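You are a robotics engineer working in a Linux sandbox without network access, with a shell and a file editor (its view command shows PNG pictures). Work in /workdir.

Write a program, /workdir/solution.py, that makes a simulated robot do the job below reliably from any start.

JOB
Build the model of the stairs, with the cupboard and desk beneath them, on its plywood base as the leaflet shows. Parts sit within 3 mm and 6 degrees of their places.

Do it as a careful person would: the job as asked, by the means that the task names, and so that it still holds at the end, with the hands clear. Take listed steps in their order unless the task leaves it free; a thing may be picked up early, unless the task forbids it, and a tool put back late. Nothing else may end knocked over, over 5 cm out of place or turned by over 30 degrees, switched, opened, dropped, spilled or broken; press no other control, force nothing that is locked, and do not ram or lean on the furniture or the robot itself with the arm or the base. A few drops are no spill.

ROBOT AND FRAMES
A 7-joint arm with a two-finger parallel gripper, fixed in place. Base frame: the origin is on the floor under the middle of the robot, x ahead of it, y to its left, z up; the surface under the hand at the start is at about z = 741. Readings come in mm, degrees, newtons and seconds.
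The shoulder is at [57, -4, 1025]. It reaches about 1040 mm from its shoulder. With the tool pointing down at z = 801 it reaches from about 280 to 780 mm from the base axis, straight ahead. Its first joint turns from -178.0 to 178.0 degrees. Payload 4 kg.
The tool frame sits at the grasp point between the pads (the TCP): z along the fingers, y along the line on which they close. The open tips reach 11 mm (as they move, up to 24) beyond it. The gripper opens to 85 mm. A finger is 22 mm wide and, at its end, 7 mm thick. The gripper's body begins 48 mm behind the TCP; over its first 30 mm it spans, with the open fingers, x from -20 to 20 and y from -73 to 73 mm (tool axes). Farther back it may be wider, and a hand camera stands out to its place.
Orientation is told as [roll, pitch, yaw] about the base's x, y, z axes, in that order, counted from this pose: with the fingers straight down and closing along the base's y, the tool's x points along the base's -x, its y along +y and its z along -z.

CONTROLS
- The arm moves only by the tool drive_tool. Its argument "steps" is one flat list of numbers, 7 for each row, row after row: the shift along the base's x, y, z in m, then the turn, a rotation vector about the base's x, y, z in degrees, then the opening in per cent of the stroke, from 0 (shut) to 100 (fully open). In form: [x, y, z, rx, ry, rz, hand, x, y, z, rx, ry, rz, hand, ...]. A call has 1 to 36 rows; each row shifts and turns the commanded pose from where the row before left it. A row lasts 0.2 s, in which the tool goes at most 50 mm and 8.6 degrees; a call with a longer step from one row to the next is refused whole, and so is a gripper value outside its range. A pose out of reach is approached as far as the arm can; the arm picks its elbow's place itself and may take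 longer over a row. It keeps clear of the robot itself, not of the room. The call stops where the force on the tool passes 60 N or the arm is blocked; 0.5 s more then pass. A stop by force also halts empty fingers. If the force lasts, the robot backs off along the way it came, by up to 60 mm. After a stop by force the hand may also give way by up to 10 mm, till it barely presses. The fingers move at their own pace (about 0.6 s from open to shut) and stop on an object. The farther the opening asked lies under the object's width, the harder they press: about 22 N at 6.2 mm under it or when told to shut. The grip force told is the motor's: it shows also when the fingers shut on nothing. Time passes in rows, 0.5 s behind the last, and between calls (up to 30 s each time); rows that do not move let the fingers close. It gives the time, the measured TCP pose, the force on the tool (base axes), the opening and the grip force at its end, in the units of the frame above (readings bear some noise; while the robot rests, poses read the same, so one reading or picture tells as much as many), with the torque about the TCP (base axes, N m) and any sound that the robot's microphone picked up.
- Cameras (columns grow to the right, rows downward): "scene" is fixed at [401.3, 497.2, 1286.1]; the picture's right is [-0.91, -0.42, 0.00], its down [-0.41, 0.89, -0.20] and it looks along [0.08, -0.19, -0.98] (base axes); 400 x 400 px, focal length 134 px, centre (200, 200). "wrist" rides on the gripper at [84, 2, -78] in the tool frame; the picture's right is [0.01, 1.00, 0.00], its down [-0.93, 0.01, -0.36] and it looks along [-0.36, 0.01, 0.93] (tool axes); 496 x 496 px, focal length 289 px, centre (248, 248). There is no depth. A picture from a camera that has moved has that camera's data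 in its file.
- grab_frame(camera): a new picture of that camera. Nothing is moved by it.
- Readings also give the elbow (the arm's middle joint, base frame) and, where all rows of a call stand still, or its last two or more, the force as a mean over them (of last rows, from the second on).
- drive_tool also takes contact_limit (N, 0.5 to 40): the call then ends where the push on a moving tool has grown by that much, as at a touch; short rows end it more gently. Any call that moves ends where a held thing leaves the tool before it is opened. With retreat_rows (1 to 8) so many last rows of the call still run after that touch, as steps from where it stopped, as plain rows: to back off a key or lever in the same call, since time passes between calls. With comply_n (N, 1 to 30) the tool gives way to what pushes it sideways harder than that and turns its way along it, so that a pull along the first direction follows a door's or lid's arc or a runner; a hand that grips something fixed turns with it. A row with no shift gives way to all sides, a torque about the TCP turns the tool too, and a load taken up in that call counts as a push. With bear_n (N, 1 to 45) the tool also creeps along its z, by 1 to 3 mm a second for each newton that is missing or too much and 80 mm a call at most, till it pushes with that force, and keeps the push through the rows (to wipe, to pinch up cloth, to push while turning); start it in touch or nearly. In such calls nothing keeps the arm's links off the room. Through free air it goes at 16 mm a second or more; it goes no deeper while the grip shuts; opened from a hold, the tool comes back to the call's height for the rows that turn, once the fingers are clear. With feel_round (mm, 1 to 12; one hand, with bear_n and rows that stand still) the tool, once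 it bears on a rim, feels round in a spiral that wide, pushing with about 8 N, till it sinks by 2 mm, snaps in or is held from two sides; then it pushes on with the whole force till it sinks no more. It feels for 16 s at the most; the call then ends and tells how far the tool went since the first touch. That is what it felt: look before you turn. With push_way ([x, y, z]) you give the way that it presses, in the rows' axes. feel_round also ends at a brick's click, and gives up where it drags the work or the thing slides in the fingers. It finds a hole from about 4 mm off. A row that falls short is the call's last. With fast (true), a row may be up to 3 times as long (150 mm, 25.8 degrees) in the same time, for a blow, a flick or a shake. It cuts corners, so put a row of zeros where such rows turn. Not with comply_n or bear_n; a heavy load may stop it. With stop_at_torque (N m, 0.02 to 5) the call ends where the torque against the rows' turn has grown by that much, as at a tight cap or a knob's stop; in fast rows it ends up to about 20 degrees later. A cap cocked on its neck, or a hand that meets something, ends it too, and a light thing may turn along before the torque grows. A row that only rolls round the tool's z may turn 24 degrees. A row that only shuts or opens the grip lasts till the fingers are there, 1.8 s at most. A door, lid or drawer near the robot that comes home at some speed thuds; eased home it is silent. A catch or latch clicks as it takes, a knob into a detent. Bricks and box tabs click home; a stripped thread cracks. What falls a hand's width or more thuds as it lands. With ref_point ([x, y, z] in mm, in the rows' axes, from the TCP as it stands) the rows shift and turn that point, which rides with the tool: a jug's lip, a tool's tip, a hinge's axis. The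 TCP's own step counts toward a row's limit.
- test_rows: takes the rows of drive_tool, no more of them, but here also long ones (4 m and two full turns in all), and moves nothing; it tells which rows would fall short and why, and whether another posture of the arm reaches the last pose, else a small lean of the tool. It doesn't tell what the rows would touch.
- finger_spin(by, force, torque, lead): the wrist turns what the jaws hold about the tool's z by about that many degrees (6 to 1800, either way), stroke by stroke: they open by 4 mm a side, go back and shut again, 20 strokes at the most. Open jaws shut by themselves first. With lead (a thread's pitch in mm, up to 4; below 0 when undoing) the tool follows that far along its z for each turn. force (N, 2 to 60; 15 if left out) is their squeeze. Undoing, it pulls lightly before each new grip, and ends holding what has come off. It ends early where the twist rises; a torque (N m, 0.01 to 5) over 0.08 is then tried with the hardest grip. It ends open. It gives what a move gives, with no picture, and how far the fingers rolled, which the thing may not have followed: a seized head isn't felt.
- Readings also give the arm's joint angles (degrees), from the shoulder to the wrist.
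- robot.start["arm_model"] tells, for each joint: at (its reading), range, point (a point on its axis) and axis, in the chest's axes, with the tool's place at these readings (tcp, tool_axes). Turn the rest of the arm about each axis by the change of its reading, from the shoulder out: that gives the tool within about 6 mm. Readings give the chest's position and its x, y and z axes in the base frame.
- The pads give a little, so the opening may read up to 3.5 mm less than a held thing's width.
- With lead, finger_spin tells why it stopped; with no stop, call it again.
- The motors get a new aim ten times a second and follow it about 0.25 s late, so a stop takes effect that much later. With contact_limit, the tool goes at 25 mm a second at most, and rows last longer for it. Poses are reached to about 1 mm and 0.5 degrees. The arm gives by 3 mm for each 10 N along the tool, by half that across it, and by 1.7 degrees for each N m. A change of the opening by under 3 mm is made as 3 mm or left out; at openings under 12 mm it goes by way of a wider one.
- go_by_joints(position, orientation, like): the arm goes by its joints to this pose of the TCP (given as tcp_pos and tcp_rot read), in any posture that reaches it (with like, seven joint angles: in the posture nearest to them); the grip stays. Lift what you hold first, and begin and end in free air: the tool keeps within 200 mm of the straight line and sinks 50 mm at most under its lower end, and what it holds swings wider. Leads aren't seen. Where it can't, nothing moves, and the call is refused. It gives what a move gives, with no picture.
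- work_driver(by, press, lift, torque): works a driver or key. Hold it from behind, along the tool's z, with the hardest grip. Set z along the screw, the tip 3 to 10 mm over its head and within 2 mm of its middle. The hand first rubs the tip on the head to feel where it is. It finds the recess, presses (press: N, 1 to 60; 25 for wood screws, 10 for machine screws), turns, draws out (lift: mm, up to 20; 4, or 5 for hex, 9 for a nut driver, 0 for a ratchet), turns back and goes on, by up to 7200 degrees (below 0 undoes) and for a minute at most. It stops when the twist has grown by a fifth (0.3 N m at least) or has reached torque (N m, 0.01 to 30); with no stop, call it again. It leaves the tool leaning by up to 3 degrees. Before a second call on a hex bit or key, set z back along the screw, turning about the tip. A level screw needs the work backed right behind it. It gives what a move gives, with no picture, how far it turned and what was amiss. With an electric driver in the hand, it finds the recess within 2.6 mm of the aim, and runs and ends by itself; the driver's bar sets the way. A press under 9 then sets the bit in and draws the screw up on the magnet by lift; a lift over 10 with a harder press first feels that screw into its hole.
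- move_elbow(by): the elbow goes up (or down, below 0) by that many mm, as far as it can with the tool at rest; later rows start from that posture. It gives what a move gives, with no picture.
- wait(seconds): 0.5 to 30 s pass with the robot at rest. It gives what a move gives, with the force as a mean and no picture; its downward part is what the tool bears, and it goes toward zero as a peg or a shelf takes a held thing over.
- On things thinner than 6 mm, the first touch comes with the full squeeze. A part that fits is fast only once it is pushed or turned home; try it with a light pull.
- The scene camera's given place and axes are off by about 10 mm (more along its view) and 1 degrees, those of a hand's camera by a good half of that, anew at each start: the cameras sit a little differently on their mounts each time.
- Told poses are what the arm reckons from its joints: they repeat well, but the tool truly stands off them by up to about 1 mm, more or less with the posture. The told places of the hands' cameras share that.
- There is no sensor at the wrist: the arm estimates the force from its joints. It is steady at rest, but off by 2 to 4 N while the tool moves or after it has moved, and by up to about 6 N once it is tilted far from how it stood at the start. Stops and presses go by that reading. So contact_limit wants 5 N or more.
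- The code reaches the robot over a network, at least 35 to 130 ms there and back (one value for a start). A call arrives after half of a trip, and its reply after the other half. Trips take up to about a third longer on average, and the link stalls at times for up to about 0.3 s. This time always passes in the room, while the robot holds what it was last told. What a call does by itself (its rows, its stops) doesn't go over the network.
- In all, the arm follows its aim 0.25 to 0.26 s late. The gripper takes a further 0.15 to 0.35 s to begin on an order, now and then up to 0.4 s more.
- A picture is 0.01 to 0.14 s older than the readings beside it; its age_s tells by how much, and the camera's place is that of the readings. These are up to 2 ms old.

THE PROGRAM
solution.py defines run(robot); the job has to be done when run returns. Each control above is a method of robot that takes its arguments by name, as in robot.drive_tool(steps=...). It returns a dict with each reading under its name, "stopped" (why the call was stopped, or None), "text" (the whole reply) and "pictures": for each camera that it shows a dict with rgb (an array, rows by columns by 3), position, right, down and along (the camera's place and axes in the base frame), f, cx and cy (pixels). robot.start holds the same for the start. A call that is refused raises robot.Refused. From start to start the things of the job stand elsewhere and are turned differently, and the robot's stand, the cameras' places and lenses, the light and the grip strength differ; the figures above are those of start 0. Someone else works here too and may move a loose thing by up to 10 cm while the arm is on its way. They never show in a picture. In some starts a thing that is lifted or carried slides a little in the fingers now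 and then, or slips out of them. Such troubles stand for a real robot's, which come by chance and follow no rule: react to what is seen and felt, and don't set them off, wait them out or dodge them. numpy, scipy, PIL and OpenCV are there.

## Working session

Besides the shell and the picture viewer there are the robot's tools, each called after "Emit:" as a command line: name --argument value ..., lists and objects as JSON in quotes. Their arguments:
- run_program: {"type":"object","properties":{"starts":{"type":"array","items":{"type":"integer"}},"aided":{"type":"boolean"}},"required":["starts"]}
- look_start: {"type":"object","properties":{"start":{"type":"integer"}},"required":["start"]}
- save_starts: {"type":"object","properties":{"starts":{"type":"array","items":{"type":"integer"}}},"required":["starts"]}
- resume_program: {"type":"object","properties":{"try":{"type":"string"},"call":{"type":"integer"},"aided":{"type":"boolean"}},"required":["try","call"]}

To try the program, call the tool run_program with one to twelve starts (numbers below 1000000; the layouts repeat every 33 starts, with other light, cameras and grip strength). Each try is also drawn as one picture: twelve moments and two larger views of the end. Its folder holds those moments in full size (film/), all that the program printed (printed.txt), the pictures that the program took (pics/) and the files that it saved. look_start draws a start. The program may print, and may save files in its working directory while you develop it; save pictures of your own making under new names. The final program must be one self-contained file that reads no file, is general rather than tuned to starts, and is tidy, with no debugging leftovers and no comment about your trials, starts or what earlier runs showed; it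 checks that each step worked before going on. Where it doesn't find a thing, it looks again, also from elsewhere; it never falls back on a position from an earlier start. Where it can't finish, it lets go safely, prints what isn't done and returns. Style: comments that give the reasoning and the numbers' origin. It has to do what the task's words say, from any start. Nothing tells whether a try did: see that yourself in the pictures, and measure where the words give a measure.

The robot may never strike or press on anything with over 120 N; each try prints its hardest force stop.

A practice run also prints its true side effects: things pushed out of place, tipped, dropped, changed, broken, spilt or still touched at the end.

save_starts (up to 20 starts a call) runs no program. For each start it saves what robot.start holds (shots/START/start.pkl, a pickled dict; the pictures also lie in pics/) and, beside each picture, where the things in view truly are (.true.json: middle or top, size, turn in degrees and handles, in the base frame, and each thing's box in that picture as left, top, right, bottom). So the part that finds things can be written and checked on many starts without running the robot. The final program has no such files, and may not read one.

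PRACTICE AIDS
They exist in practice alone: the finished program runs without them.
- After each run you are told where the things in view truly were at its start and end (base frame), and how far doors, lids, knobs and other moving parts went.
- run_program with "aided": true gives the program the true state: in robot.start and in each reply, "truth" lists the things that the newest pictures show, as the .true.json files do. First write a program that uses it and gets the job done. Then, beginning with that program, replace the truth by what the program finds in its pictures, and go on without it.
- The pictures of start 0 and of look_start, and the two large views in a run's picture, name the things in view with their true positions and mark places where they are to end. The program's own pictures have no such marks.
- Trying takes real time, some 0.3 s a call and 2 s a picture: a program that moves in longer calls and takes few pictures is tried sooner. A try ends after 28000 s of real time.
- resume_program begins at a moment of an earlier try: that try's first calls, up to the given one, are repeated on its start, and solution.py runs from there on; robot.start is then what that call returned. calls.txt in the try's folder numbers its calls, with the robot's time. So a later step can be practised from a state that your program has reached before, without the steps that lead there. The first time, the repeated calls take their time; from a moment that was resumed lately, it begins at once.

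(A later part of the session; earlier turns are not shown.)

```bash
cd /workdir; cat src/80_hands.py
```

```text
# ----------------------------------------------------------------------------
# Taking parts.
# ----------------------------------------------------------------------------

Access = collections.namedtuple("Access", "cost twin opening stop", defaults=[None] * 3)
Plan = collections.namedtuple("Plan", "cost grip pick place")
Stop = collections.namedtuple("Stop", "cost release rest put")
NO_ACCESS = Access(np.inf)


def best_plan(kind, picks, places):
    """The grip that best serves both for taking a part and for putting it down, or None."""
    best = Plan(np.inf, None, None, None)
    for k, grip in enumerate(kind.grips):
        if grip.cost + 1 < best.cost and grip.cost + picks(k).cost < best.cost:
            best = min(best, Plan(grip.cost + picks(k).cost + places(k).cost, grip, picks(k), places(k)),
                       key=lambda plan: plan.cost)
    return best if best.grip else None


class Picker(Finder):

    def access(self, room, T, kind, grip, sides, least):
        """The best way for the hand to hold a part at pose T by a grip, and to come or go with open fingers."""
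        options = []
        for k, twin in enumerate(kind.twins):
            tool = T @ twin @ grip.pose
            # The tips may skim the mat: the arm gives way by a millimetre for 2 N.
            if norm(wrist_of(tool)) > LONGEST or room.height(apply(tool, finger_cloud(grip.width))) < -1.2:
                continue
            spare = min(slack(tool), slack(shift(z=kind.entry + 22) @ tool), slack(tool @ shift(z=-35)))
            if spare > 0:
                off_side = min((abs(wrap(bearing(tool[:2, 0]) - self.heading(s))) for s in sides), default=0)
                j5, _, j7 = np.abs(posture(tool)[0][4:])
                awkward = angle_between(tool[:3, 2], -EZ) / 60 + ramp(j5, 80, 120) + j7 / 300 + ramp(spare, 20, 0)
                reversed_ = k > 0 and kind.shape.flat_sided
                options.append((awkward + off_side / 60 + 1.2 * reversed_ + self.tries[id(grip)] ** 2 / 4, twin, tool))
        best = NO_ACCESS
        for cost, twin, tool in sorted(options, key=lambda option: option[0]):
            way = [tool @ shift(z=-back) for back in (0, 12, 24, 40)]
            if cost < best.cost and room.gap(apply(tool, finger_cloud(grip.width))) > 0.2 and all(
                    room.arm_gap(U) > 0 for U in way[::3]):
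                for play in (8, 5, 3):
                    opening = grip.width + 2 * play
                    gap = min(play, *(room.gap(apply(U, finger_cloud(opening))) for U in way))
                    if room.height(apply(tool, finger_cloud(opening))) > -1.5 and gap > least:
                        best = min(best, Access(cost + 4 / (gap + 0.5), twin, opening), key=lambda a: a.cost)
        return best

    def holds(self, part, T, room=None, sides=()):
        """The access to a part at pose T, as a function of the grip's number.

        `sides` are given for its place in the model. Elsewhere, fingers that keep missing it have to get more room.
        """
        room, least = room or self.room([part]), 0.5 + (0 if sides else 4 * ramp(self.misses, 1, 3))
        return functools.cache(lambda k: self.access(room, T, part.kind, part.kind.grips[k], sides, least))

    def final_holds(self, part):
        holds = self.holds(part, self.base @ part.place @ part.release, sides=part.kind.camera)
        return lambda k: NO_ACCESS if part.kind.grips[k].rough else holds(k)

    def grip_cost(self, part, T, onward, room=None):
        """How hard it would be to pick a part up at pose T by a grip that gets it further."""
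        plan = best_plan(part.kind, self.holds(part, T, room), onward)
        return plan.cost if plan else np.inf

    def remeasure(self, part, views):
        """Refine a resting part's pose. The newest view alone has to bear it out: the part may have been moved."""
        kind, shape, blockers = part.kind, part.shape, self.blockers([part])

        def scored(start):
            T = fit(shape, start, views, [4, 4, len(views), 1, 1, 4], blockers=blockers).pose
            return fit(shape, T, views[-1:], [0.3] * 6, blockers=blockers, reaches=(1.5,)).support, T
        score, T = scored(part.pose)
        note(" remeasure", views[-1].id, score, ps(inv(self.base) @ T))
        mark(views[-1], shape, T)
        if len(views) == 1:
            starts = [T] + [pose(d * way) @ part.pose for d in (7, 14) for way in circle(0, 0, 0, 1, 8)
                            if score < 0.8 * kind.clear]
            starts += [start @ kind.decoy for start in starts if kind.decoy is not None]
            better, U = max(map(scored, starts), key=lambda s: s[0])
            if better > max(score + 0.05, 0.65 * kind.clear):
                note(" better", better, ps(inv(self.base) @ U))
                part.pose = U
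                raise Replan(f"the {kind.name} lies a little otherwise than it seemed to")
        if score < self.least_support(part):
            raise Trouble(f"the {kind.name} is not where it was")
        part.pose = T

    def pick(self, part, plan):
        arm, grip, self.handled = self.arm, plan.grip, part
        part.pose = part.pose @ plan.pick.twin
        self.tries[id(grip)] += 1
        note("pick", part.kind.name, plan.cost, grip.cost, plan.pick.cost, plan.place.cost, plan.pick.opening, plan.place.opening, ps(grip.pose))

        # The camera on its way in cannot tell depth from a shift along the pads; a look from the side can.
        tool = part.pose @ grip.pose
        side = bearing(tool[:2, 0]) - np.copysign(80, posture(tool)[0][6])
        views = [self.look_at(apply(part.pose, part.shape.centre), 130 + part.shape.radius, side, 35, part)]
        self.remeasure(part, views)
        overlap = tip_reach(grip.width) - apply(inv(grip.pose), part.shape.cloud)[:, 2].min()
        back = shift(z=-min(overlap, 25) - 12)
        arm.set_grip(plan.pick.opening)
        self.travel(part.pose @ grip.pose @ back)
        views.append(arm.view())
        self.remeasure(part, views)

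        tool = part.pose @ grip.pose
        arrived = arm.drive([tool @ back] + straight(tool @ back, tool, 5), contact_limit=8)
        note(" at", ps(inv(tool) @ arm.tool), arm.force)
        if arrived or norm((arm.tool - tool)[:3, 3]) < 2:
            arm.pinch(grip.width)
            if arm.finger_force < 12:         # it has turned to a narrower way across
                arm.pinch(arm.opening)
        note(" shut", arm.opening, ps(inv(tool) @ arm.tool), arm.force, arm.finger_force, arm.grip)
        if not max(grip.width - 4.5, arm.grip + 1.5) < arm.opening < grip.width + 2.5:
            self.misses += 1
            self.withdraw(plan.pick.opening)
            raise Trouble(f"the fingers did not close on the {part.kind.name}")
        self.held, self.taken = part, (part.pose, plan.pick.opening)
        self.in_hand = self.gripped = inv(grip.pose)

    def way_out(self):
        """The corners of the way by which a part that has just been gripped is lifted out of its rack.

        A string may stand jammed askew in one slot. Its other end is raised first, and swung into line with the slot.
        """
        start, part = self.arm.aim, self.held
        skew = (bearing(part.pose[:2, 0]) - self.heading(0)) % 180 - 90
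        for slot in apply(self.base, STRING_SLOTS):
            local = apply(inv(part.pose), slot[None])
            if part.kind in STRINGS and part.pose[2, 2] > 0.95 and abs(skew) > 3 and part.shape.distance(local)[0] < 0:
                raised = shift(z=3) @ turn(np.copysign(7, local[0, 0]) * part.pose[:3, 1], slot) @ start
                return [start, raised] + [turn(-skew * EZ, slot) @ T for T in (raised, shift(z=26) @ start)]
        return [start, shift(z=24) @ start]

    def carry(self, T):
        """Lift the part that has just been gripped, see that it has come along, and bring it to pose T."""
        arm, gripped, way = self.arm, self.gripped, self.way_out()
        corners = self.low_route(way[-1], T @ inv(gripped))
        arm.glide([U for A, B in zip(way, way[1:]) for U in straight(A, B, 6)])
        self.lift_clear()
        as_planned = corners and self.gripped is gripped and norm((arm.aim - way[-1])[:3, 3]) < 3
        goal = T @ inv(self.in_hand)
        self.travel(goal, corners[:-1] + [goal] if as_planned else None)

    def withdraw(self, opening):
        """Open the fingers and draw them off the part."""
        arm, (_, across, along) = self.arm, abs(self.arm.aim[2, :3])
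        end = arm.aim @ shift(z=-35)
        arm.set_grip(opening)
        # A finger that lies under the part would take it along. So the hand opens on as that finger gains room.
        for _ in range(4 if across > 0.6 else 0):
            arm.drive([arm.aim @ shift(z=-2.5)])
            arm.set_grip(arm.grip + max(5 * along / across, 3.2))
        arm.glide(straight(arm.aim, end, 9))

    def let_go(self, opening):
        arm, part = self.arm, self.held
        part.pose, self.held = arm.tool @ self.in_hand, None
        arm.drive([pose(arm.tool[:3, 3], arm.aim[:3, :3])])      # the arm stops pushing before the fingers part
        self.withdraw(opening)

    def set_down(self, T, opening):
        """Lower the held part to a pose till it touches, and let go."""
        arm = self.arm
        self.travel(shift(z=30) @ T @ inv(self.in_hand))
        with contextlib.suppress(Trouble):
            self.measure_held()
        if self.held is not None:
            tool = T @ inv(self.in_hand)
            arm.drive(straight(shift(z=20) @ tool, shift(z=-6) @ tool, 2), contact_limit=5)
            note(" down", ps(inv(tool) @ arm.tool), arm.force, bool(arm.stopped), "J", np.round(arm.joints), arm.elbow)
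            self.let_go(opening)

    def put_back(self):
        """Let go of the held part where it cannot fall: where it was taken, or else on whatever is under it."""
        arm = self.arm
        with contextlib.suppress(Trouble):
            self.set_down(*self.taken)
        if self.held is not None:
            arm.drive(straight(arm.aim, shift(z=self.top[2, 3] - arm.aim[2, 3]) @ arm.aim, 4), contact_limit=6)
            self.let_go(self.taken[1])

    def settled(self, shape, level):
        """How a part comes to rest on mat, racks and base, from a pose on the mat that may cut through them."""
        points = apply(inv(self.base) @ level, np.vstack([shape.cloud, shape.skin, shape.edges[:, 0]]))
        ground = np.full(len(points), -BASE_THICK)
        for bar in (bar for fixed in RACKS + [BASE] for bar in fixed.opaque):
            over = bar.distance(points * (1, 1, 0) + (1 - BASE_THICK) * EZ) < -0.7
            ground[over] = np.maximum(ground[over], bar.corners[:, 2].max())
        centre = apply(inv(self.base) @ level, shape.balance)
        arms = np.c_[np.ones(len(points)), (points - centre)[:, :2]]
        tips = [(-0.5, 0.5) if shape.flat_sided else (0, 0)] * 2
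        lift, dx, dy = linprog([1, 0, 0], -arms, points[:, 2] - ground, bounds=[(None, None)] + tips).x
        return self.base @ shift(z=lift) @ turn(np.degrees([dy, -dx, 0]), centre) @ inv(self.base) @ level

    def clearances(self, things):
        """A function that tells, for places (x, y) in the model frame, how far it is to the things or the bench's edge."""
        corner, cell = np.array([MAT_X[0], MAT_Y[0]]), 3
        bare = np.zeros((np.ptp(MAT_Y) // cell, np.ptp(MAT_X) // cell), np.uint8)
        bare[8:-8, 1:-1] = 1
        for shape, T in things:
            for solid in shape.solids:
                corners = (apply(inv(self.top) @ T, solid.corners)[:, :2] - corner) / cell
                cv2.fillConvexPoly(bare, cv2.convexHull(corners.round().astype(np.int32)), 0)
        distances = cell * cv2.distanceTransform(bare, cv2.DIST_L2, 5)
        return lambda places: sample(distances, (places - corner) / cell)

    def free_spots(self, part, rest, things, count):
        """For each heading, `count` places on the mat clear of the things, for a part lying as in `rest`; the best first.

        A good one is roomy, within easy reach, off the bench's edge, and on the part's way to the model.
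        """
        spots = np.array(list(itertools.product(range(-500, 501, 10), range(-170, 220, 10), [0])))
        places, clearance, found = apply(self.top, spots), self.clearances(things), []
        drawbacks = (norm(places - part.pose[:3, 3]) / 150 + norm(spots) / 300 + 2 * ramp(spots[:, 1], -90, -170)
                     + (norm((places - SHOULDER)[:, :2]) / 100 - 5.2) ** 2)
        for R in (turn(yaw * EZ) for yaw in range(0, 360, 15)):
            free = clearance((spots[:, None] + apply(R @ rest, part.shape.wire[::2, 0]))[..., :2]).min(1)
            cost = drawbacks + 25 / np.maximum(free - 6, 1e-3) + norm(turn_between(part.pose, self.top @ R @ rest)) / 180
            for _ in range(count):
                n = cost.argmin()
                if cost[n] < 25:
                    found.append((cost[n], self.top @ pose(spots[n]) @ R))
                cost[norm(spots - spots[n]) < 90] = np.inf
        return [T for _, T in sorted(found, key=lambda option: option[0])]

    def stopovers(self, part):
        """Places to put a part down for a new grip, the best first: (pose at release, pose at rest)."""
        kind, shape = part.kind, part.shape
        if kind is RAILS:
            # The bar rights itself from 43 degrees, rolling 5 mm, so the hand need not lie down all the way. Balanced
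            # across the emptied post rack it leaves the lower finger most room to let go; the ladder is second best.
            others = Room(self.things([part]), self.top)
            for places, heading in (([(x, -180, 27, 6) for x in (300, 340, 260, 380, 220)], 90),
                                    ([(301, y, 15, 0) for y in (-10, 30, -50)], 0)):
                for roll, skew, (*place, spare), side, sign in itertools.product(
                        (33, 38), (0, 15, -15, 30, -30, 45, -45), places, (0, 180), (-1, 1)):
                    T = self.top @ pose(place) @ turn((heading + side + skew) * EZ)
                    rest = T @ shift(y=5 * sign) @ inv(RAIL_AXES)
                    if others.gap(apply(rest, shape.cloud)) > 12:
                        yield T @ shift(z=1.8 + spare) @ turn(sign * roll * EX) @ inv(RAIL_AXES), rest
        for k, (release, rest) in enumerate(kind.layings):
            for T in self.free_spots(part, rest, self.blockers([part]), 2 if k > 1 else 4):
                yield T @ release, T @ rest
        for face in kind.faces[1:] if kind in STRINGS else ():      # these may lie across a rack
            for T in self.free_spots(part, face, self.things([part]) + [(POST_RACK, self.base)], 3):
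                rest = self.settled(shape, T @ face)
                if all(norm(turn_between(rest, self.settled(shape, pose(off) @ T @ face))) < 2 for off in circle(0, 0, 0, 6, 4)):
                    yield rest, rest

    def prospects(self, part, suits=lambda T: True):
        """How a part that is held by a grip gets to its place: straight, or by way of 1, 2 or 3 stopovers that suit.

        A fallen part may need more than one, for each turns it by a quarter at most.
        """
        room, prospects = self.room([part]), [self.final_holds(part)]
        stops = [Stop(k / 50, release, rest, self.holds(part, release, room))
                 for k, (release, rest) in enumerate(self.stopovers(part))]

        def by_a_stop(onward):
            @functools.cache
            def thence(n):
                cost = self.grip_cost(part, stops[n].rest, onward, room)
                return stops[n].cost + cost if cost < np.inf and suits(stops[n].rest) else np.inf

            @functools.cache
            def access(k):
                ways = (stop.put(k)._replace(cost=stop.put(k).cost + thence(n), stop=stop)
                        for n, stop in enumerate(stops) if stop.put(k).cost < np.inf and thence(n) < np.inf)
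                return min(itertools.islice(ways, 8), key=lambda way: way.cost, default=NO_ACCESS)
            return access
        for _ in range(3):
            prospects.append(by_a_stop(prospects[-1]))
        return prospects

    def any_prospect(self, part):
        prospects = self.prospects(part)
        return lambda k: next((onward(k) for onward in prospects if onward(k).cost < np.inf), NO_ACCESS)

    def regrip(self, part, suits=lambda T: True):
        """Move a part to a pose that suits and that brings it nearer to being fitted. False if there is no way."""
        here = self.holds(part, part.pose)
        for onward in self.prospects(part, suits)[1:]:
            plan = best_plan(part.kind, here, onward)
            if plan:
                release = plan.place.stop.release @ plan.place.twin
                note("stopover", plan.cost, ps(inv(self.base) @ release))
                self.pick(part, plan)
                self.carry(shift(z=30) @ release)
                self.set_down(release, plan.place.opening)
                part.pose = plan.place.stop.rest
                return True
        return False

    def clear_way(self, part):
        """Set aside one of the one or two loose parts that keep the hand from this one. False if that would not help."""
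        def frees(others, T=None):
            """With the first of the others at pose T and the rest gone."""
            obstacles = self.room([part, *others]).obstacles + ([] if T is None else [(others[0].shape, T)])
            return self.grip_cost(part, part.pose, onward, Room(obstacles, self.top)) < np.inf
        onward, loose = self.any_prospect(part), [p for p in self.parts if not p.fitted and p.pose is not None]
        near = [p for p in loose if p is not part and norm((p.pose - part.pose)[:3, 3]) < p.shape.radius + 250]
        for count in (1, 2) if frees(near) else ():
            for others in itertools.permutations(near, count):
                if frees(others) and self.regrip(others[0], functools.partial(frees, others)):
                    return True
        return False
```

```bash
cd /workdir; cat src/85_nudge.py src/90_builder.py
```

```text
# ----------------------------------------------------------------------------
# Nudging a part that lies where no grip fits, with the fingers nearly shut.
# ----------------------------------------------------------------------------

# motions take the part, step by step, to `after`. A pusher has to be `aside` of its middle; None if none can do it.
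Slide = collections.namedtuple("Slide", "cost name way aside motions before after")
# The tool's path begins in free air over its second pose.
Stroke = collections.namedtuple("Stroke", "opening path presses")
NARROW = 13.0         # the least opening that the fingers go to directly


class Nudger(Picker):

    def slides(self, room, part):
        """Ways for a part to slide, roll or turn along which it meets nothing.

        A push through the middle goes straight. One at a distance y from it also turns the part, by y / r**2
        a millimetre, where r is the part's mean radius (the usual model of sliding with friction).
        """
        shape, T = part.shape, part.pose
        points, centre, spin = apply(T, shape.cloud), apply(T, shape.balance), np.degrees((0.55 * shape.radius) ** -2)
        level = turn(turn_onto(part.kind.up(T), EZ), centre) @ T
        level = shift(z=-room.height(apply(level, shape.corners))) @ level
        others = Room([thing for thing in room.obstacles if thing[0] not in RACKS + [BASE]], self.top)
        least, sunk = min(others.gap(points) - 0.5, 5), min(room.gap(points), 0) - 0.5
        stride, axis = 10 if shape.flat_sided else 5, min(level[:3, :3].T, key=lambda axis: abs(axis[2]))
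        for side, share in itertools.product(range(0, 360, 45), (0, -0.6, 0.6, None)):
            middle = pose(centre) @ turn((bearing(axis) + side) * EZ)
            if share is None and side < 90:
                aside, step = None, turn((10 if side else -10) * EZ)
            elif share is not None and side % 90 == 0:
                aside = share * apply(inv(middle), points)[:, 1].max()
                step = shift(x=stride) @ turn(-stride * aside * spin * EZ)
            elif share == 0 and shape.flat_sided:
                aside, step = None, shift(x=stride)
            else:
                continue
            step, motions, after = middle @ step @ inv(middle), [np.eye(4)], T
            for n in range(1, 6 if share else 19):
                motions, before = motions + [step @ motions[-1]], after
                after = self.settled(shape, motions[-1] @ level)
                if apply(after - before, shape.balance)[2] > 2 or others.gap(apply(after, shape.cloud)) < least:
                    after = step @ before       # it cannot lie down there, but may still be propped up
                    if room.gap(apply(after, shape.cloud)) < sunk:
                        break
                if self.off_mat(after) > self.off_mat(before) + 1:
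                    break
                if n in (2, 3, 4, 6, 9, 13, 18):
                    # Where a part is turned or ends propped up, the outcome is less sure.
                    doubt = (share != 0) + angle_between(part.kind.up(after), EZ) / 10
                    name = round(bearing(middle[:2, 0]) / 45) % 8, share
                    yield Slide(n / 5 + doubt, name, middle, aside, motions, before, after)

    def fingertips(self, way, opening):
        """The tool's poses, with the fingertips at the origin of `way`, in which the hand may nudge; upright first."""
        outward = np.cross(unit((way[:3, 3] - SHOULDER) * (1, 1, 0)), EZ)
        tilts = [outward * a for a in (0, 10, 20, 30, 40)]
        tilts += [way[:3, :3] @ v * a for a in (15, 30, 45) for v in circle(0, 0, 0, 1, 8)]
        return [pose(way[:3, 3]) @ turn(tilt) @ hand_axes(bearing(way[:2, 0]) + quarter) @ shift(z=-tip_reach(opening))
                for tilt in tilts for quarter in (180, 0, 90, 270)]

    def pushes(self, room, part, slide):
        """The strokes that would bring a slide about by pushing on the part's side."""
        fingers, ahead = finger_cloud(NARROW), slide.way[:3, 0]
        if slide.aside is None or part.kind.up(part.pose) @ ahead < -0.15:       # it would ride up
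            return
        local = apply(inv(slide.way) @ part.pose, part.shape.cloud)
        near = local[abs(local[:, 1] - slide.aside) < FINGER_WIDTH / 2]
        edge = near[near[:, 0] < near[:, 0].min() + 4].min(0)
        start = slide.way @ shift(edge[0], slide.aside + np.sign(slide.aside) * FINGER_WIDTH / 2, edge[2])
        foot, way_in = room.height(start[None, :3, 3]), np.vstack([fingers - back * EZ for back in (0, 15, 35)])

        def gap(tool):
            return part.shape.distance(apply(inv(part.pose) @ tool, way_in)).min()
        for tool, height in itertools.product(self.fingertips(start, NARROW), (max(foot - 3, 0), foot + 1.5)):
            tool = shift(z=height - room.height(apply(tool, fingers))) @ tool
            while slack(tool) > 0 and gap(tool) < 2.5:
                tool = pose(-1.5 * ahead) @ tool
            if gap(shift(z=-3) @ tool) > gap(tool) - 1.3:       # fingers that overhang a part would tip it over
                path = [pose((M @ start - start)[:3, 3] + 3.5 * ahead) @ tool for M in slide.motions]
                yield Stroke(NARROW, [tool @ shift(z=-35), tool] + path, False)

    def drags(self, room, part, slide):
        """The strokes that would bring a slide about by pressing on a low, level part: the pads grip better than the mat.

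        To turn it, both fingers have to press, and far apart.
        """
        shape, ahead, top = part.shape, slide.way[:3, 0], apply(part.pose, part.shape.corners)[:, 2].max()
        if slide.aside or top > self.top[2, 3] + 36 or angle_between(part.kind.up(part.pose), EZ) > 9:
            return
        turns = slide.motions[1][0, 0] < 0.999
        rolls = not shape.flat_sided and not turns and abs(part.pose[:3, 2] @ ahead) < 0.5
        for opening in (66, 36) if turns else (NARROW,):
            fingers = finger_cloud(opening)
            for tool, offset in itertools.product(self.fingertips(slide.way, opening), (-8, -3, 2, 5, 8) if rolls else (0, 6, 12)):
                tips = apply(tool, fingers)
                tips = tips[tips[:, 2] < tips[:, 2].min() + 0.6]
                if slack(tool) < -15 or rolls and (np.ptp(tips @ ahead) < 20 or abs(tool[:3, 0] @ ahead) < 0.9):
                    continue
                tool = pose((slide.way[:3, 3] - tips.mean(0) + offset * ahead) * (1, 1, 0) + (top - tips[:, 2].min()) * EZ) @ tool
                for _ in range(8):
                    gaps = shape.distance(apply(inv(part.pose) @ tool, fingers))
                    tool = shift(z=-np.clip(gaps.min(), 0, 2 * shape.flat_sided)) @ tool
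                if not turns or np.ptp(fingers[gaps < gaps.min() + 0.8, 1]) > opening:
                    # A post that rolls goes half as far as the fingers.
                    yield Stroke(opening, [shift(z=25) @ tool] + [(M @ M if rolls else M) @ tool for M in slide.motions], True)

    def plan_nudge(self, part, surely):
        """The best slide and its stroke, or None. Unless it has to help surely, it need only give more room or reach."""
        room, clearance, best = self.room([part]), self.clearances(self.blockers([part])), (np.inf, None)
        grip_cost = functools.partial(self.grip_cost, part, onward=self.any_prospect(part), room=room)

        def outlook(slide):
            if surely:        # best if it is enough even when it falls a step short
                cost = grip_cost(slide.after)
                return cost if np.isinf(cost) else np.clip(grip_cost(slide.before), cost, cost + 3)
            strain = abs(norm((slide.after[:3, 3] - SHOULDER)[:2]) - 550) / 20
            free = clearance(apply(inv(self.top) @ slide.after, part.shape.corners)[None, :, :2])
            return 2 + strain + 20 * ramp(free, 60, 0).mean()

        def is_free(stroke):
            return all(slack(T) > 0 for T in stroke.path) and all(
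                room.gap(apply(T, finger_cloud(stroke.opening))) > 0.5 and room.arm_gap(T) > 1 for T in stroke.path)
        for slide in sorted(self.slides(room, part), key=lambda slide: slide.cost):
            for presses, strokes in ((True, self.drags), (False, self.pushes)):
                # A part that is pressed on follows more truly than one that is pushed.
                cost = slide.cost + 1.5 * (not presses) + self.tries[slide.name, presses] ** 2 * (1 if surely else 4)
                stroke = cost + 2 < best[0] and next(filter(is_free, strokes(room, part, slide)), None)
                if stroke:
                    best = min(best, (cost + outlook(slide), (slide, stroke)), key=lambda option: option[0])
        return best[1]

    def nudge(self, part, surely=True):
        """Push or drag a part to where it can be gripped. False if there is no way to."""
        arm, plan = self.arm, self.plan_nudge(part, surely)
        if plan is None:
            return False
        (slide, (opening, (above, start, *path), presses)), self.handled = plan, part
        note("slide", surely, f"DRAG{opening:.0f}" if presses else "push", slide.name, len(slide.motions) - 1, ps(inv(self.top) @ part.pose), ps(inv(self.top) @ slide.after), ps(inv(self.top) @ start))
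        self.tries[slide.name, presses] += 1
        arm.set_grip(opening)
        self.travel(above)
        self.remeasure(part, [arm.view()])
        arm.drive(straight(above, shift(z=-6 * presses) @ start, 2 if presses else 5), contact_limit=5 if presses else 8)
        short = (arm.tool - start)[2, 3]
        if short < 2.5:
            press = shift(z=presses * (short - 2.5))       # some 6 N
            arm.drive([press @ T for T in [start] * presses + path], contact_limit=15)
        note(" slid", short, arm.force, ps(inv(path[-1]) @ arm.tool), arm.stopped)
        clear = pose((0, 0, 5) if presses else -4 * slide.way[:3, 0]) @ arm.aim
        arm.glide([arm.aim, clear, clear, pose((above - start)[:3, 3]) @ clear])
        part.pose = slide.after
        self.find_again(part)
        return True


# ----------------------------------------------------------------------------
# Building.
# ----------------------------------------------------------------------------

def is_small(part, off):
    """Whether an offset from a part's place lies well inside the job's 3 mm and 6 degrees."""
    if part.kind is TREADS:         # till its post is in, it can swing on its pin as far as the next riser lets it
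        off = turn(-np.clip(bearing(off[:2, 0]), -8, 8) * EZ, STRING_Y * EY) @ off
    angle = norm(turn_between(np.eye(4), off)) if part.shape.flat_sided else angle_between(off[:3, 2], EZ)
    return norm(apply(off, part.shape.centre) - part.shape.centre) < 2.5 and angle < 4


class Builder(Nudger):

    def sight(self, part, view):
        """The model frame as this view shows it, so that the arm's and the camera's errors cancel."""
        members = [(BASE, np.eye(4))] + [(p.shape, inv(self.base) @ p.pose) for p in self.parts if p.fitted]
        found = fit(Group(members), self.base, [view], [1.5, 1.5, 0.3, 0.05, 0.05, 0.4], self.base @ part.place,
                    self.blockers(), (4, 2.5, 1.5, 1.5))
        note(" sight", view.id, found.support, int(found.count), ps(inv(self.base @ part.place) @ found.pose @ part.place))
        for shape, T in members:
            mark(view, shape, found.pose @ T)
        return found.pose

    def swung(self, tread, view, model):
        """How far a tread's free hole is off the string's under it: till its post is in, it swings on its pin."""
        T, pin_, blockers = model @ inv(self.base) @ tread.pose, model @ tread.place @ shift(y=STRING_Y), self.blockers([tread])
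        fits = [(fit(TREAD, turn(angle * EZ, pin_[:3, 3]) @ T, [view], [0.3, 0.3, 0.05, 0.05, 0.05, 3], pin_, blockers), angle)
                for angle in range(-9, 10, 3)]
        found, _ = max(fits, key=lambda tried: tried[0].support - abs(tried[1]) / 100)
        if found.support < 0.8 * self.least_support(tread):
            raise Trouble("the tread does not lie where the post has to go")
        if found.support > 0.6 * TREADS.clear:       # else it is seen too flat on to tell
            tread.pose = self.base @ inv(model) @ found.pose
        off = apply(inv(self.base @ tread.place) @ tread.pose, -STRING_Y * EY)[:2] + (0, STRING_Y)
        note(" swung", found.support, int(found.count), off)
        return off

    def seat(self, part, plan):
        """Lower the held part onto its pins or into its slots. Where it stops high, lift it, look and aim anew."""
        arm, entry, model = self.arm, part.kind.entry, self.base
        place, home = part.place @ part.release @ plan.place.twin, min(entry / 3, 3)

        def tool_at(height, aside=(0, 0)):
            return model @ shift(*aside, height) @ place @ inv(self.in_hand)

        def height():
            self.check_hold()
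            return (inv(model) @ arm.tool @ self.in_hand - place)[2, 3]
        # A tread goes down half a millimetre from the next riser, so a part arrives beside its way if that is roomier.
        room, cloud = self.room(), self.load()
        aside = max(itertools.product((0, -7, 7), repeat=2),
                    key=lambda aside: min(room.hand_gap(tool_at(entry + 16, aside), cloud), 8) - norm(aside) / 7)
        self.carry(tool_at(entry + 16, aside) @ self.in_hand)
        for attempt in range(4):
            view = self.measure_held()
            model = self.sight(part, view)
            mouth = np.zeros(2) if part.shape.flat_sided else self.swung(part.mates[0], view, model)
            arm.glide([tool_at(entry + 3, mouth)])
            self.check_hold()
            note(" hover", ps(inv(model) @ arm.tool @ self.in_hand @ inv(pose((0, 0, 0), place[:3, :3])) - pose(place[:3, 3], np.zeros((3, 3)))), arm.force)
            if attempt == 0:          # the first look is from too high up to go by
                continue
            path = []
            if mouth.any():
                # The tenon enters the tread and then brings it round over the string's hole.
                path = straight(arm.aim, tool_at(entry - 3, mouth), 1.5)
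                path += straight(path[-1], tool_at(entry - 4.5), 2) + [tool_at(entry - 4.5)]
            arm.drive(path + straight(path[-1] if path else arm.aim, tool_at(-7), 1.5), contact_limit=6)
            note(" down", ps(inv(model) @ arm.tool @ self.in_hand @ inv(pose((0, 0, 0), place[:3, :3])) - pose(place[:3, 3], np.zeros((3, 3)))), arm.force, bool(arm.stopped))
            # Slots leave 0.3 mm a side, which is about as true as the arm lands. A steady push
            # comes before feeling round, for on a pin that has entered, that drags the string along.
            for search in ({}, {"feel_round": 2}):
                if height() > home:
                    arm.drive([arm.aim] * (2 if search else 7), bear_n=part.kind.push, push_way=[0, 0, -1], **search)
                    arm.aim = arm.tool
                    note(" felt" if search else " push", ps(inv(model) @ arm.tool @ self.in_hand @ inv(pose((0, 0, 0), place[:3, :3])) - pose(place[:3, 3], np.zeros((3, 3)))), arm.force, bool(arm.stopped))
            if height() < home:
                return self.let_go(plan.place.opening)
            arm.glide([shift(z=max(entry - height(), 0) + 3) @ arm.aim])
        raise Trouble(f"the {part.kind.name} does not go in")

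    def judge(self, part, T):
        """Take it that a part is at pose T. It counts as fitted if that is its place and its mates are in."""
        goal = self.base @ part.place
        T = part.kind.nearest_twin(T, goal)
        part.fitted = is_small(part, inv(goal) @ T) and all(mate.fitted for mate in part.mates)
        part.pose = goal if part.fitted and part.kind is not TREADS else T
        return part.fitted

    def inspect(self, part):
        """See that the part is in its place. If the first glance leaves a doubt, look from all round."""
        view = self.arm.view()
        model, blockers = self.sight(part, view), self.blockers([part])
        found = fit(part.shape, model @ part.place, [view], [1, 1, 1, 1, 1, 2], blockers=blockers)
        mark(view, part.shape, found.pose)
        note("INSPECT", part.kind.name, found.support, ps(inv(model @ part.place) @ found.pose), against(view, part, model @ part.place))
        if found.support < 0.8 * part.kind.clear or not self.judge(part, self.base @ inv(model) @ found.pose):
            self.rise()
            views = self.look_round(apply(model @ part.place, part.shape.centre), 150 + part.shape.radius)
            score, T = polish(part.shape, model @ part.place, views, blockers)
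            for view in views: mark(view, part.shape, T)
            note("SECOND", views[0].id, score, ps(inv(model @ part.place) @ T))
            if score < 0.65 * part.kind.clear or not self.judge(part, T):
                raise Trouble(f"the {part.kind.name} does not sit in its place")

    def review(self):
        """Look the model over, for a fall or a hard try may have upset a part that was in its place."""
        self.rise()
        views = self.look_model_over()
        for part in [p for p in self.parts if p.fitted]:
            blockers, least = self.blockers([part]), 0.65 * part.kind.clear
            found = fit(part.shape, part.pose, views, [1, 1, 1, 1, 1, 2], blockers=blockers)
            off = inv(self.base @ part.place) @ found.pose
            note("REVIEW", part.kind.name, found.support, int(found.count), ps(off), views[0].id)
            for view in views: mark(view, part.shape, found.pose)
            # Much is hidden by now, so a part has to be seen plainly to be off, or to be gone.
            if found.count > 80 and (found.support < least or not is_small(part, off)):
                score, T = polish(part.shape, part.pose, views, blockers)
                note(" doubt", score, ps(inv(self.base @ part.place) @ T))
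                if score > max(least, min(found.support, least) + 0.1):
                    self.judge(part, T)
                elif found.support < least / 2:
                    self.find_again(part)
                    self.judge(part, part.pose)

    def straighten(self, part):
        """Right a string that leans in its slots, without lifting it: others may rest on it. False if that is not the case."""
        arm, place = self.arm, self.base @ part.place
        if part.kind not in STRINGS or norm((part.pose - place)[:3, 3]) > 4 or norm(turn_between(place, part.pose)) > 12:
            return False
        plan = self.tries.total() < 2 and best_plan(part.kind, self.holds(part, part.pose), self.holds(part, place))
        if plan:
            self.pick(part, plan)
            tool = place @ inv(self.in_hand)
            arm.drive(straight(arm.aim, tool, 2) + straight(tool, shift(z=-5) @ tool, 1.5), contact_limit=10)
            note("STRAIGHTEN", ps(inv(tool) @ arm.tool), arm.force)
            self.let_go(plan.place.opening)
            for other in self.parts:          # what leant with it has come back with it, as far as a look bears out
                if other.pose is not None and norm((other.pose - self.base @ other.place)[:3, 3]) < 35:
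                    self.judge(other, self.base @ other.place)
            self.review()
        return bool(plan)

    def alike(self, part):
        """The loose parts that can stand in for a part. One that lies on the model or on another has to go first."""
        def on_top(p):
            points = apply(p.pose, p.shape.skin)
            return in_sight(points, points[0] - 1e4 * EZ, self.things([p])).mean() < 0.9
        loose = [p for p in self.parts if p.kind is part.kind and not p.fitted and p.pose is not None]
        return list(filter(on_top, loose)) or loose

    def choose(self, part):
        """Let the like part that is easiest to get at be this one. Gives its plan, or None."""
        final = self.final_holds(part)
        plans = [(best_plan(p.kind, self.holds(p, p.pose), final), p) for p in self.alike(part)]
        plan, best = min(plans, key=lambda option: option[0].cost if option[0] else np.inf)
        part.pose, best.pose = best.pose, part.pose
        return plan

    def bring_within_reach(self, part):
        """For a part that no grip takes straight to its place."""
        moves = self.regrip, self.nudge, self.clear_way, functools.partial(self.nudge, surely=False)
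        for move, T in itertools.product(moves, [p.pose for p in self.alike(part)]):
            other = next(p for p in self.parts if p.pose is T)
            part.pose, other.pose = other.pose, part.pose
            if move(part):
                return
        raise Stuck(f"the {part.kind.name} lies where the hand cannot take it")

    def strays(self, part):
        """Loose parts of other kinds that lie on the model and have to come off it first, the highest first."""
        def place(p):
            return apply(inv(self.base) @ p.pose, p.shape.centre)
        loose = [p for p in self.parts if p.kind is not part.kind and not p.fitted and p.pose is not None]
        return sorted((p for p in loose if (abs(place(p)) < BASE.high)[:2].all()), key=lambda p: -place(p)[2])

    def work_on(self, part):
        """Fit a part, or do the next thing that has to be done before it can be taken."""
        if not self.alike(part):
            self.find_again(part)
        if self.straighten(part) or any(self.regrip(stray) for stray in self.strays(part)):
            return
        plan = self.choose(part)
        if plan:
            self.pick(part, plan)
            self.seat(part, plan)
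            self.inspect(part)
        else:
            self.bring_within_reach(part)

    def recover(self, part):
        """After trouble: put back what is held, find the part that was in work, and see to the model."""
        at_model = BASE.distance(apply(inv(self.base), self.arm.tool[None, :3, 3]) * (1, 1, 0))[0] < 100
        if self.held is not None:
            self.put_back()
        lost = part if self.handled is None or self.handled.fitted else self.handled
        self.find_again(lost)
        self.judge(lost, lost.pose)
        if at_model:
            self.review()

    def build(self):
        """Work on the first part that is not in its place, till a last look finds them all in."""
        turns, trouble = collections.Counter(), None
        for part in iter(lambda: next((p for p in self.parts if not p.fitted), None), None):
            turns[part] += 1
            if turns[part] == 1:
                self.tries, self.misses = collections.Counter(), 0
                checkpoint(self, str(self.parts.index(part)))
            elif turns[part] > 24:
                raise Stuck(f"the {part.kind.name} could not be fitted")
            try:
                if trouble is None or isinstance(trouble, Replan):
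                    self.work_on(part)
                else:
                    self.recover(part)
                trouble = None
                if all(p.fitted for p in self.parts):
                    checkpoint(self, "19")
                    self.review()
            except Trouble as error:
                note("TROUBLE", error)
                checkpoint(self, f"{self.parts.index(part)}t{turns[part]}")
                print(f"Trouble: {error}.")
                trouble = error
                if isinstance(error, Stuck):      # a fresh look or a tighter grip may help, but not many
                    turns[part], self.misses = turns[part] + 5, 0

    def stand_clear(self):
        """Let go of whatever is still held and take the hand away from the work."""
        if self.held is not None:
            self.put_back()
        if self.base is not None:
            self.rise()

    def prepare(self):
        self.find_base()
        self.unknown = UNSEEN
        self.calibrate()
        views = self.overview()
        self.find_leaflet(views)
        self.find_parts(views)
        for part in self.parts:
            if part.pose is None:
                with contextlib.suppress(Trouble):      # it may come to light as others are taken away
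                    self.find_again(part)
        self.unknown = []


def run(robot):
    builder = Builder(robot, leaflet_steps())
    try:
        builder.prepare()
        builder.build()
    except (Trouble, robot.Refused) as error:
        print(f"Stopped: {error}.")
    finally:
        builder.stand_clear()
    missing = [part.kind.name for part in builder.parts if not part.fitted]
    print(f"Not done; still to be fitted: {', '.join(missing)}." if missing else "All 19 parts are seen in their places.")
```

```bash
cd /workdir; grep -n -E "(^|[^.a-z_])(note|mark|checkpoint|against|ps)\(|\.id\b" src/[1-9]*.py | cut -c1-110; cat tools/chk.py; cat tools/e2.py; cat tools/devlog.py
```

```text
src/50_arm.py:88:    def note(self, reply):
src/60_bench.py:199:            if self.held: note(" way", *[np.round(apply(inv(self.base) @ T @ self.in_hand,
src/60_bench.py:219:            note(" NOT ARRIVED", ps(inv(goal) @ arm.tool), arm.force, np.round(arm.joints)
src/60_bench.py:265:        note(" held", view.id, found.support, int(found.count), ps(inv(pads) @ found.pose 
src/60_bench.py:266:        mark(view, self.held.shape, found.pose)
src/60_bench.py:282:            note(" HIGHER", room.gap(points), room.height(points))
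src/70_finder.py:27:            note("base", score, ps(self.base))
src/70_finder.py:59:        note("calibrated", arm.strength, found.support, error[2, 3], ps(self.base), ps(arm
src/70_finder.py:87:        note("leaflet", found.support, ps(inv(self.top) @ found.pose))
src/70_finder.py:131:                    note("found" if wanted else "   next", kind.name, score, ps(inv(self.
src/70_finder.py:158:            note(" stage", best[0])
src/70_finder.py:161:        note(" hunt", [view.id for view in views], best[0], best[1] is not None and ps(in
src/70_finder.py:163:            for view in views: mark(view, shape, best[1])
src/70_finder.py:184:                    note("refreshed", part.kind.name, score, ps(inv(self.top) @ was), ps(
src/80_hands.py:75:        note(" remeasure", views[-1].id, score, ps(inv(self.base) @ T))
src/80_hands.py:76:        mark(views[-1], shape, T)
src/80_hands.py:83:                note(" better", better, ps(inv(self.base) @ U))
src/80_hands.py:94:        note("pick", part.kind.name, plan.cost, grip.cost, plan.pick.cost, plan.place.cost,
src/80_hands.py:110:        note(" at", ps(inv(tool) @ arm.tool), arm.force)
src/80_hands.py:115:        note(" shut", arm.opening, ps(inv(tool) @ arm.tool), arm.force, arm.finger_force, 
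src/80_hands.py:173:            note(" down", ps(inv(tool) @ arm.tool), arm.force, bool(arm.stopped), "J", np.
src/80_hands.py:289:                note("stopover", plan.cost, ps(inv(self.base) @ release))
src/85_nudge.py:139:        note("slide", surely, f"DRAG{opening:.0f}" if presses else "push", slide.name, len
src/85_nudge.py:149:        note(" slid", short, arm.force, ps(inv(path[-1]) @ arm.tool), arm.stopped)
src/90_builder.py:20:        note(" sight", view.id, found.support, int(found.count), ps(inv(self.base @ part.
src/90_builder.py:22:            mark(view, shape, found.pose @ T)
src/90_builder.py:36:        note(" swung", found.support, int(found.count), off)
src/90_builder.py:61:            note(" hover", ps(inv(model) @ arm.tool @ self.in_hand @ inv(pose((0, 0, 0), 
src/90_builder.py:70:            note(" down", ps(inv(model) @ arm.tool @ self.in_hand @ inv(pose((0, 0, 0), p
src/90_builder.py:77:                    note(" felt" if search else " push", ps(inv(model) @ arm.tool @ self.
src/90_builder.py:96:        mark(view, part.shape, found.pose)
src/90_builder.py:97:        note("INSPECT", part.kind.name, found.support, ps(inv(model @ part.place) @ found
src/90_builder.py:102:            for view in views: mark(view, part.shape, T)
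src/90_builder.py:103:            note("SECOND", views[0].id, score, ps(inv(model @ part.place) @ T))
src/90_builder.py:115:            note("REVIEW", part.kind.name, found.support, int(found.count), ps(off), vie
src/90_builder.py:116:            for view in views: mark(view, part.shape, found.pose)
src/90_builder.py:120:                note(" doubt", score, ps(inv(self.base @ part.place) @ T))
src/90_builder.py:137:            note("STRAIGHTEN", ps(inv(tool) @ arm.tool), arm.force)
src/90_builder.py:210:                checkpoint(self, str(self.parts.index(part)))
src/90_builder.py:220:                    checkpoint(self, "19")
src/90_builder.py:223:                note("TROUBLE", error)
src/90_builder.py:224:                checkpoint(self, f"{self.parts.index(part)}t{turns[part]}")
# chk.py RUN : true end state (aided logs) against the leaflet's places
from dev import *
import glob
for d in sorted(glob.glob(f'/workdir/runs/{sys.argv[1]}*')):
    D=pickle.load(open(d+'/log.pkl','rb'));base=D['base'];tr={}
    for l in D['log'][-4:]:
        for t in l['truth'] or []: tr[t['name'],tuple(np.round(np.array(t['centre'])/8))]=t
    if '-v' in sys.argv: print(sorted(set(k[0] for k in tr)),[t for t in tr.values() if 'rail' in t['name'] or 'base' in t['name']])
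    offs=[]
    for p in leaflet_steps():
        c=apply(base@p.place,p.shape.centre)
        near=[t for t in tr.values() if t['name'].split()[-1]==p.kind.name.split()[-1] and p.kind.name in t['name']]
        t=min(near,key=lambda t:norm(t['centre']-c),default=None)
        offs.append((p.kind.name,None,0,0) if t is None or norm(t['centre']-c)>40 else (p.kind.name,t['centre']-c,t.get('tilt') or 0,abs((t.get('turn',0)-bearing(base[:2,0])+90)%180-90)*p.shape.flat_sided))
    m=np.median([o[1] for o in offs if o[1] is not None],0)
    print(d[-8:],'frame',m.round(1),'worst',max((round(float(norm(o[1]-m)),1),o[0]) for o in offs if o[1] is not None),'tilt',max((o[2],o[0]) for o in offs),'turn',max((round(float(o[3]),1),o[0]) for o in offs),'unlisted',[o[0] for o in offs if o[1] is None])
_prepare=Builder.prepare;_run=run;_B=Builder
def run(robot):
    global Builder
    b=begin(robot);Builder=lambda *a:b
    if RESUME: b.prepare=lambda:None
    try: _run(b.arm.robot)
    except Exception: note(traceback.format_exc());print(traceback.format_exc()[-300:])
    checkpoint(b,'end');finish(b)


# ---- DEV ----
import pickle, time, traceback, os, base64
np.set_printoptions(precision=2,suppress=True,linewidth=200)
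LOG=[];CHECK={};RESUME=None
class Spy:
    def __init__(s,r): s.r=r; s.n=0; s.start=r.start; s.Refused=r.Refused; s.last=r.start; s.truth=None
    def __getattr__(s,k):
        f=getattr(s.r,k)
        def g(**kw):
            s.n+=1
            try: o=f(**kw)
            except s.r.Refused as e: note('REFUSED',k,e); s.n-=1; raise
            if o.get('truth') is not None: s.truth=o['truth']
            if k!='grab_frame':
                s.last=o
                extra=[l for l in o['text'].split('\n') if l.split(':')[0] not in('t','tcp_pos','tcp_rot','force','torque','opening','finger_force','joint angles','elbow','chest position','chest axes') and not l.startswith(('joints allow','stops so far')) and 'as much as was asked' not in l and 'mean' not in l[:30] and l.strip()]
                if extra or k!='drive_tool': note(f'  [{s.n}]',k,' / '.join(extra)[:300].replace('out of reach, approached as far as the arm can:','OOR'),[int(x) for x in o['joint angles']])
            return o
        return g
_view=Arm.view
def _logged(self):
    v=_view(self); v.id=len(LOG); v.truth=self.robot.truth
    LOG.append(dict(jpg=cv2.imencode('.jpg',v.rgb,[1,93,cv2.IMWRITE_JPEG_SAMPLING_FACTOR,cv2.IMWRITE_JPEG_SAMPLING_FACTOR_444])[1],f=v.f,told=v.told,tool=v.tool,opening=v.opening,call=self.robot.n,truth=self.robot.truth))
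    return v
Arm.view=_logged
def checkpoint(b,name):
    a=b.arm;CHECK[name]=dict(call=a.robot.n,aim=a.aim,grip=a.grip,strength=a.strength,camera=a.camera,mount=a.mount.copy(),parts=[(p.pose,p.fitted) for p in b.parts],held=b.parts.index(b.held) if b.held else None,
        own={k:(tuple(v) if isinstance(v,Grip) else v) for k,v in vars(b).items() if k not in('arm','parts','held','unknown','handled','tries','prepare')})
    note('== checkpoint',name,'call',a.robot.n,'t',a.robot.last['t'],'real',int(time.time()-T0))
def begin(robot):
    global T0;T0=time.time()
    robot=Spy(robot)
    if not RESUME: return Builder(robot,leaflet_steps())
    c=pickle.loads(base64.b64decode(RESUME));robot.n=c['call'];robot.start=robot.wait(seconds=.5)
    b=Builder(robot,leaflet_steps());restore(b,c);return b
def restore(b,c):
    a=b.arm;a.aim,a.grip,a.camera,a.mount=c['aim'],c['grip'],c['camera'],c['mount'];vars(b).update(c['own']);a.strength=c.get('strength',50)
    for p,(T,f) in zip(b.parts,c['parts']): p.pose,p.fitted=T,f
    b.held=None if c['held'] is None else b.parts[c['held']];b.unknown=[]
def finish(b):
    open('notes.txt','w').write('\n'.join(NOTES)+'\n')
    pickle.dump(dict(log=LOG,base=b.base,mount=b.arm.mount,marks=MARKS,check=CHECK),open('log.pkl','wb'))
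```

```bash
cd /workdir; cat tools/t49.py; cat tools/dev.py; ls runs/033_start81; cat tools/e6.py
```

```text
from dev import *
import resource
ECHO[0]=False
for run in sys.argv[1:]:
    b,D,V=offline(run,'0');was=[p.pose for p in b.parts]
    n=sum(v.log['call']<=D['check']['0']['call'] for v in V)
    for p in b.parts: p.pose=None
    NOTES.clear();t=time.time();b.find_parts(V[n-12:n])
    f=[l for l in NOTES if l.startswith('found')];g=lambda l:float(l.split('(')[0].split()[-1])
    print(run,len(f),'min',min(map(g,f)),'white',[g(l) for l in f if 'balu' in l or 'open' in l],'next',[l.split('(')[0][8:] for l in NOTES if 'next' in l and g(l)>.4],'moved',max(min(norm((p.pose-w)[:3,3]) for w in was) for p in b.parts if p.pose is not None).round(1),int(time.time()-t),'s',resource.getrusage(0).ru_maxrss//1024,'MB',flush=True)
import sys; sys.path.insert(0,'/workdir'); sys.path.insert(0,'/workdir/tools')
import pickle, json, time, os
from core import *
from PIL import Image
np.set_printoptions(precision=2,suppress=True,linewidth=170)
def x1views():
    L=pickle.load(open('/workdir/data/x1j.pkl','rb'))
    m=twist(np.load('/workdir/data/x1_cal.npy'));V=[]
    for l in L:
        l['pic']['rgb']=cv2.imdecode(l['pic']['jpg'],1);V.append(View(l['pic'],m,pose(l['p'],l['R']),l['opening']))
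    return V,m
def overlay(v,items,size=470,crop=True,blockers=(),label='',mask=False,pad=15,raw=False):
    uvs=[v.project(apply(T,v.outline(s,T,[b for b in blockers if b[1] is not T])[0])) for s,T in items]
    H=v.rgb.shape[0];a=np.vstack(uvs) if uvs else np.zeros((0,2))
    if crop and len(a): c=(a.min(0)+a.max(0))/2;h=(a.max(0)-a.min(0)).max()/2+pad
    else: c=np.array([H/2,H/2]);h=H/2
    k=size/(2*h);M=np.array([[k,0,-(c[0]-h)*k],[0,k,-(c[1]-h)*k]])
    rgb=v.rgb.copy()
    if mask: rgb[...,2][v.free==0]=130
    im=cv2.warpAffine(rgb,M,(size,size),flags=cv2.INTER_CUBIC)
    for j,uv in enumerate([] if raw else uvs):
        for p in (uv-(c-h))*k: cv2.circle(im,tuple(int(round(q*8)) for q in p),6,[(0,255,255),(255,0,255),(255,0,0),(0,90,255),(0,255,0)][j%5],-1,cv2.LINE_AA,3)
    cv2.putText(im,label,(3,14),0,.45,(255,255,0),1);return im
def sheet(ims,cols=4,out='/workdir/v/a.png'):
    ims=list(ims)
    while len(ims)%cols: ims.append(ims[0]*0)
    Image.fromarray(np.vstack([np.hstack(ims[i:i+cols]) for i in range(0,len(ims),cols)])).save(out)
def load(run):
    D=pickle.load(open(f'/workdir/runs/{run}/log.pkl','rb'));V=[]
    for l in D['log']:
        T=l['told'];rgb=cv2.imdecode(l['jpg'],1);v=View(dict(rgb=rgb,f=l['f'],cx=rgb.shape[1]/2,cy=rgb.shape[0]/2,position=T[:3,3],right=T[:3,0],down=T[:3,1],along=T[:3,2]),D['mount'],l['tool'],l['opening']);v.truth=l.get('truth');v.id=len(V);v.log=l;V.append(v)
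    return D,V
ECHO[0]=True
def offline(run,name):
    D,V=load(run);c=D['check'][name]
    b=Builder.__new__(Builder);a=b.arm=Arm.__new__(Arm);b.parts=leaflet_steps()
    a.aim,a.grip,a.camera,a.mount=c['aim'],c['grip'],c['camera'],c['mount'];a.tool=a.aim;a.joints=posture(a.aim)[0];a.opening=a.grip;vars(b).update(c['own'])
    for p,(T,f) in zip(b.parts,c['parts']): p.pose,p.fitted=T,f
    b.held=None if c['held'] is None else b.parts[c['held']];b.unknown=[];b.tries=collections.Counter();b.handled=None;b.misses=0
    return b,D,V
calls.txt
film
film.png
log.pkl
notes.txt
printed.txt
solution.py
# forced drops (practice of the recovery only); a part that cannot be recovered is skipped with its dependants
P_DROP=0.4
_carry=Builder.carry;_drive=Arm.drive;_measure=Builder.measure_held
def carry(self,T):
    p=self.held
    if not hasattr(self.arm,'rng'): self.arm.rng=np.random.default_rng(int(abs(self.base[0,3])*1000))
    self.arm.armed=not hasattr(p,'tested') and self.arm.rng.random()<P_DROP;p.tested=True
    try: _carry(self,T)
    finally: self.arm.armed=False
def drive(self,path,**o):
    if not(getattr(self,'armed',False) and len(path)>7): return _drive(self,path,**o)
    self.armed=False;rows=[]
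    for goal in path:
        for T in straight(self.aim,goal,42):
            rows.append([*(T-self.aim)[:3,3]/1000,*turn_between(self.aim,T),100*self.grip/STROKE]);self.aim=T
    k=int(self.rng.random()**1.3*min(len(rows)-2,32));note('FORCED row',k,'of',len(rows));rows=rows[:k+3]
    for r in rows[k:]: r[6]=min(100,100*(self.opening+12)/STROKE)
    self.note(self.robot.drive_tool(steps=np.ravel(rows).tolist()));self.aim=self.tool;self.grip=self.opening;self.stopped='left the tool'
    return False
Builder.carry=carry;Arm.drive=drive
def build(self):
    turns,trouble,skip=collections.Counter(),None,set()
    for part in iter(lambda: next((p for p in self.parts if not p.fitted and p not in skip and all(m.fitted for m in p.mates)),None),None):
        turns[part]+=1
        if turns[part]==1: self.tries.clear();checkpoint(self,str(self.parts.index(part)))
        elif turns[part]>11: skip.add(part);note('TROUBLE G A V E');trouble=None;continue
        try:
            if trouble is None or isinstance(trouble,Replan): self.work_on(part)
            else: self.recover(part);checkpoint(self,f"{self.parts.index(part)}r{turns[part]}")
            trouble=None
            if all(p.fitted for p in self.parts): checkpoint(self,"19");self.review()
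        except Trouble as error:
            note("TROUBLE",error);checkpoint(self,f"{self.parts.index(part)}t{turns[part]}");trouble=error
            turns[part]+=11*isinstance(error,Stuck)
Builder.build=build
```

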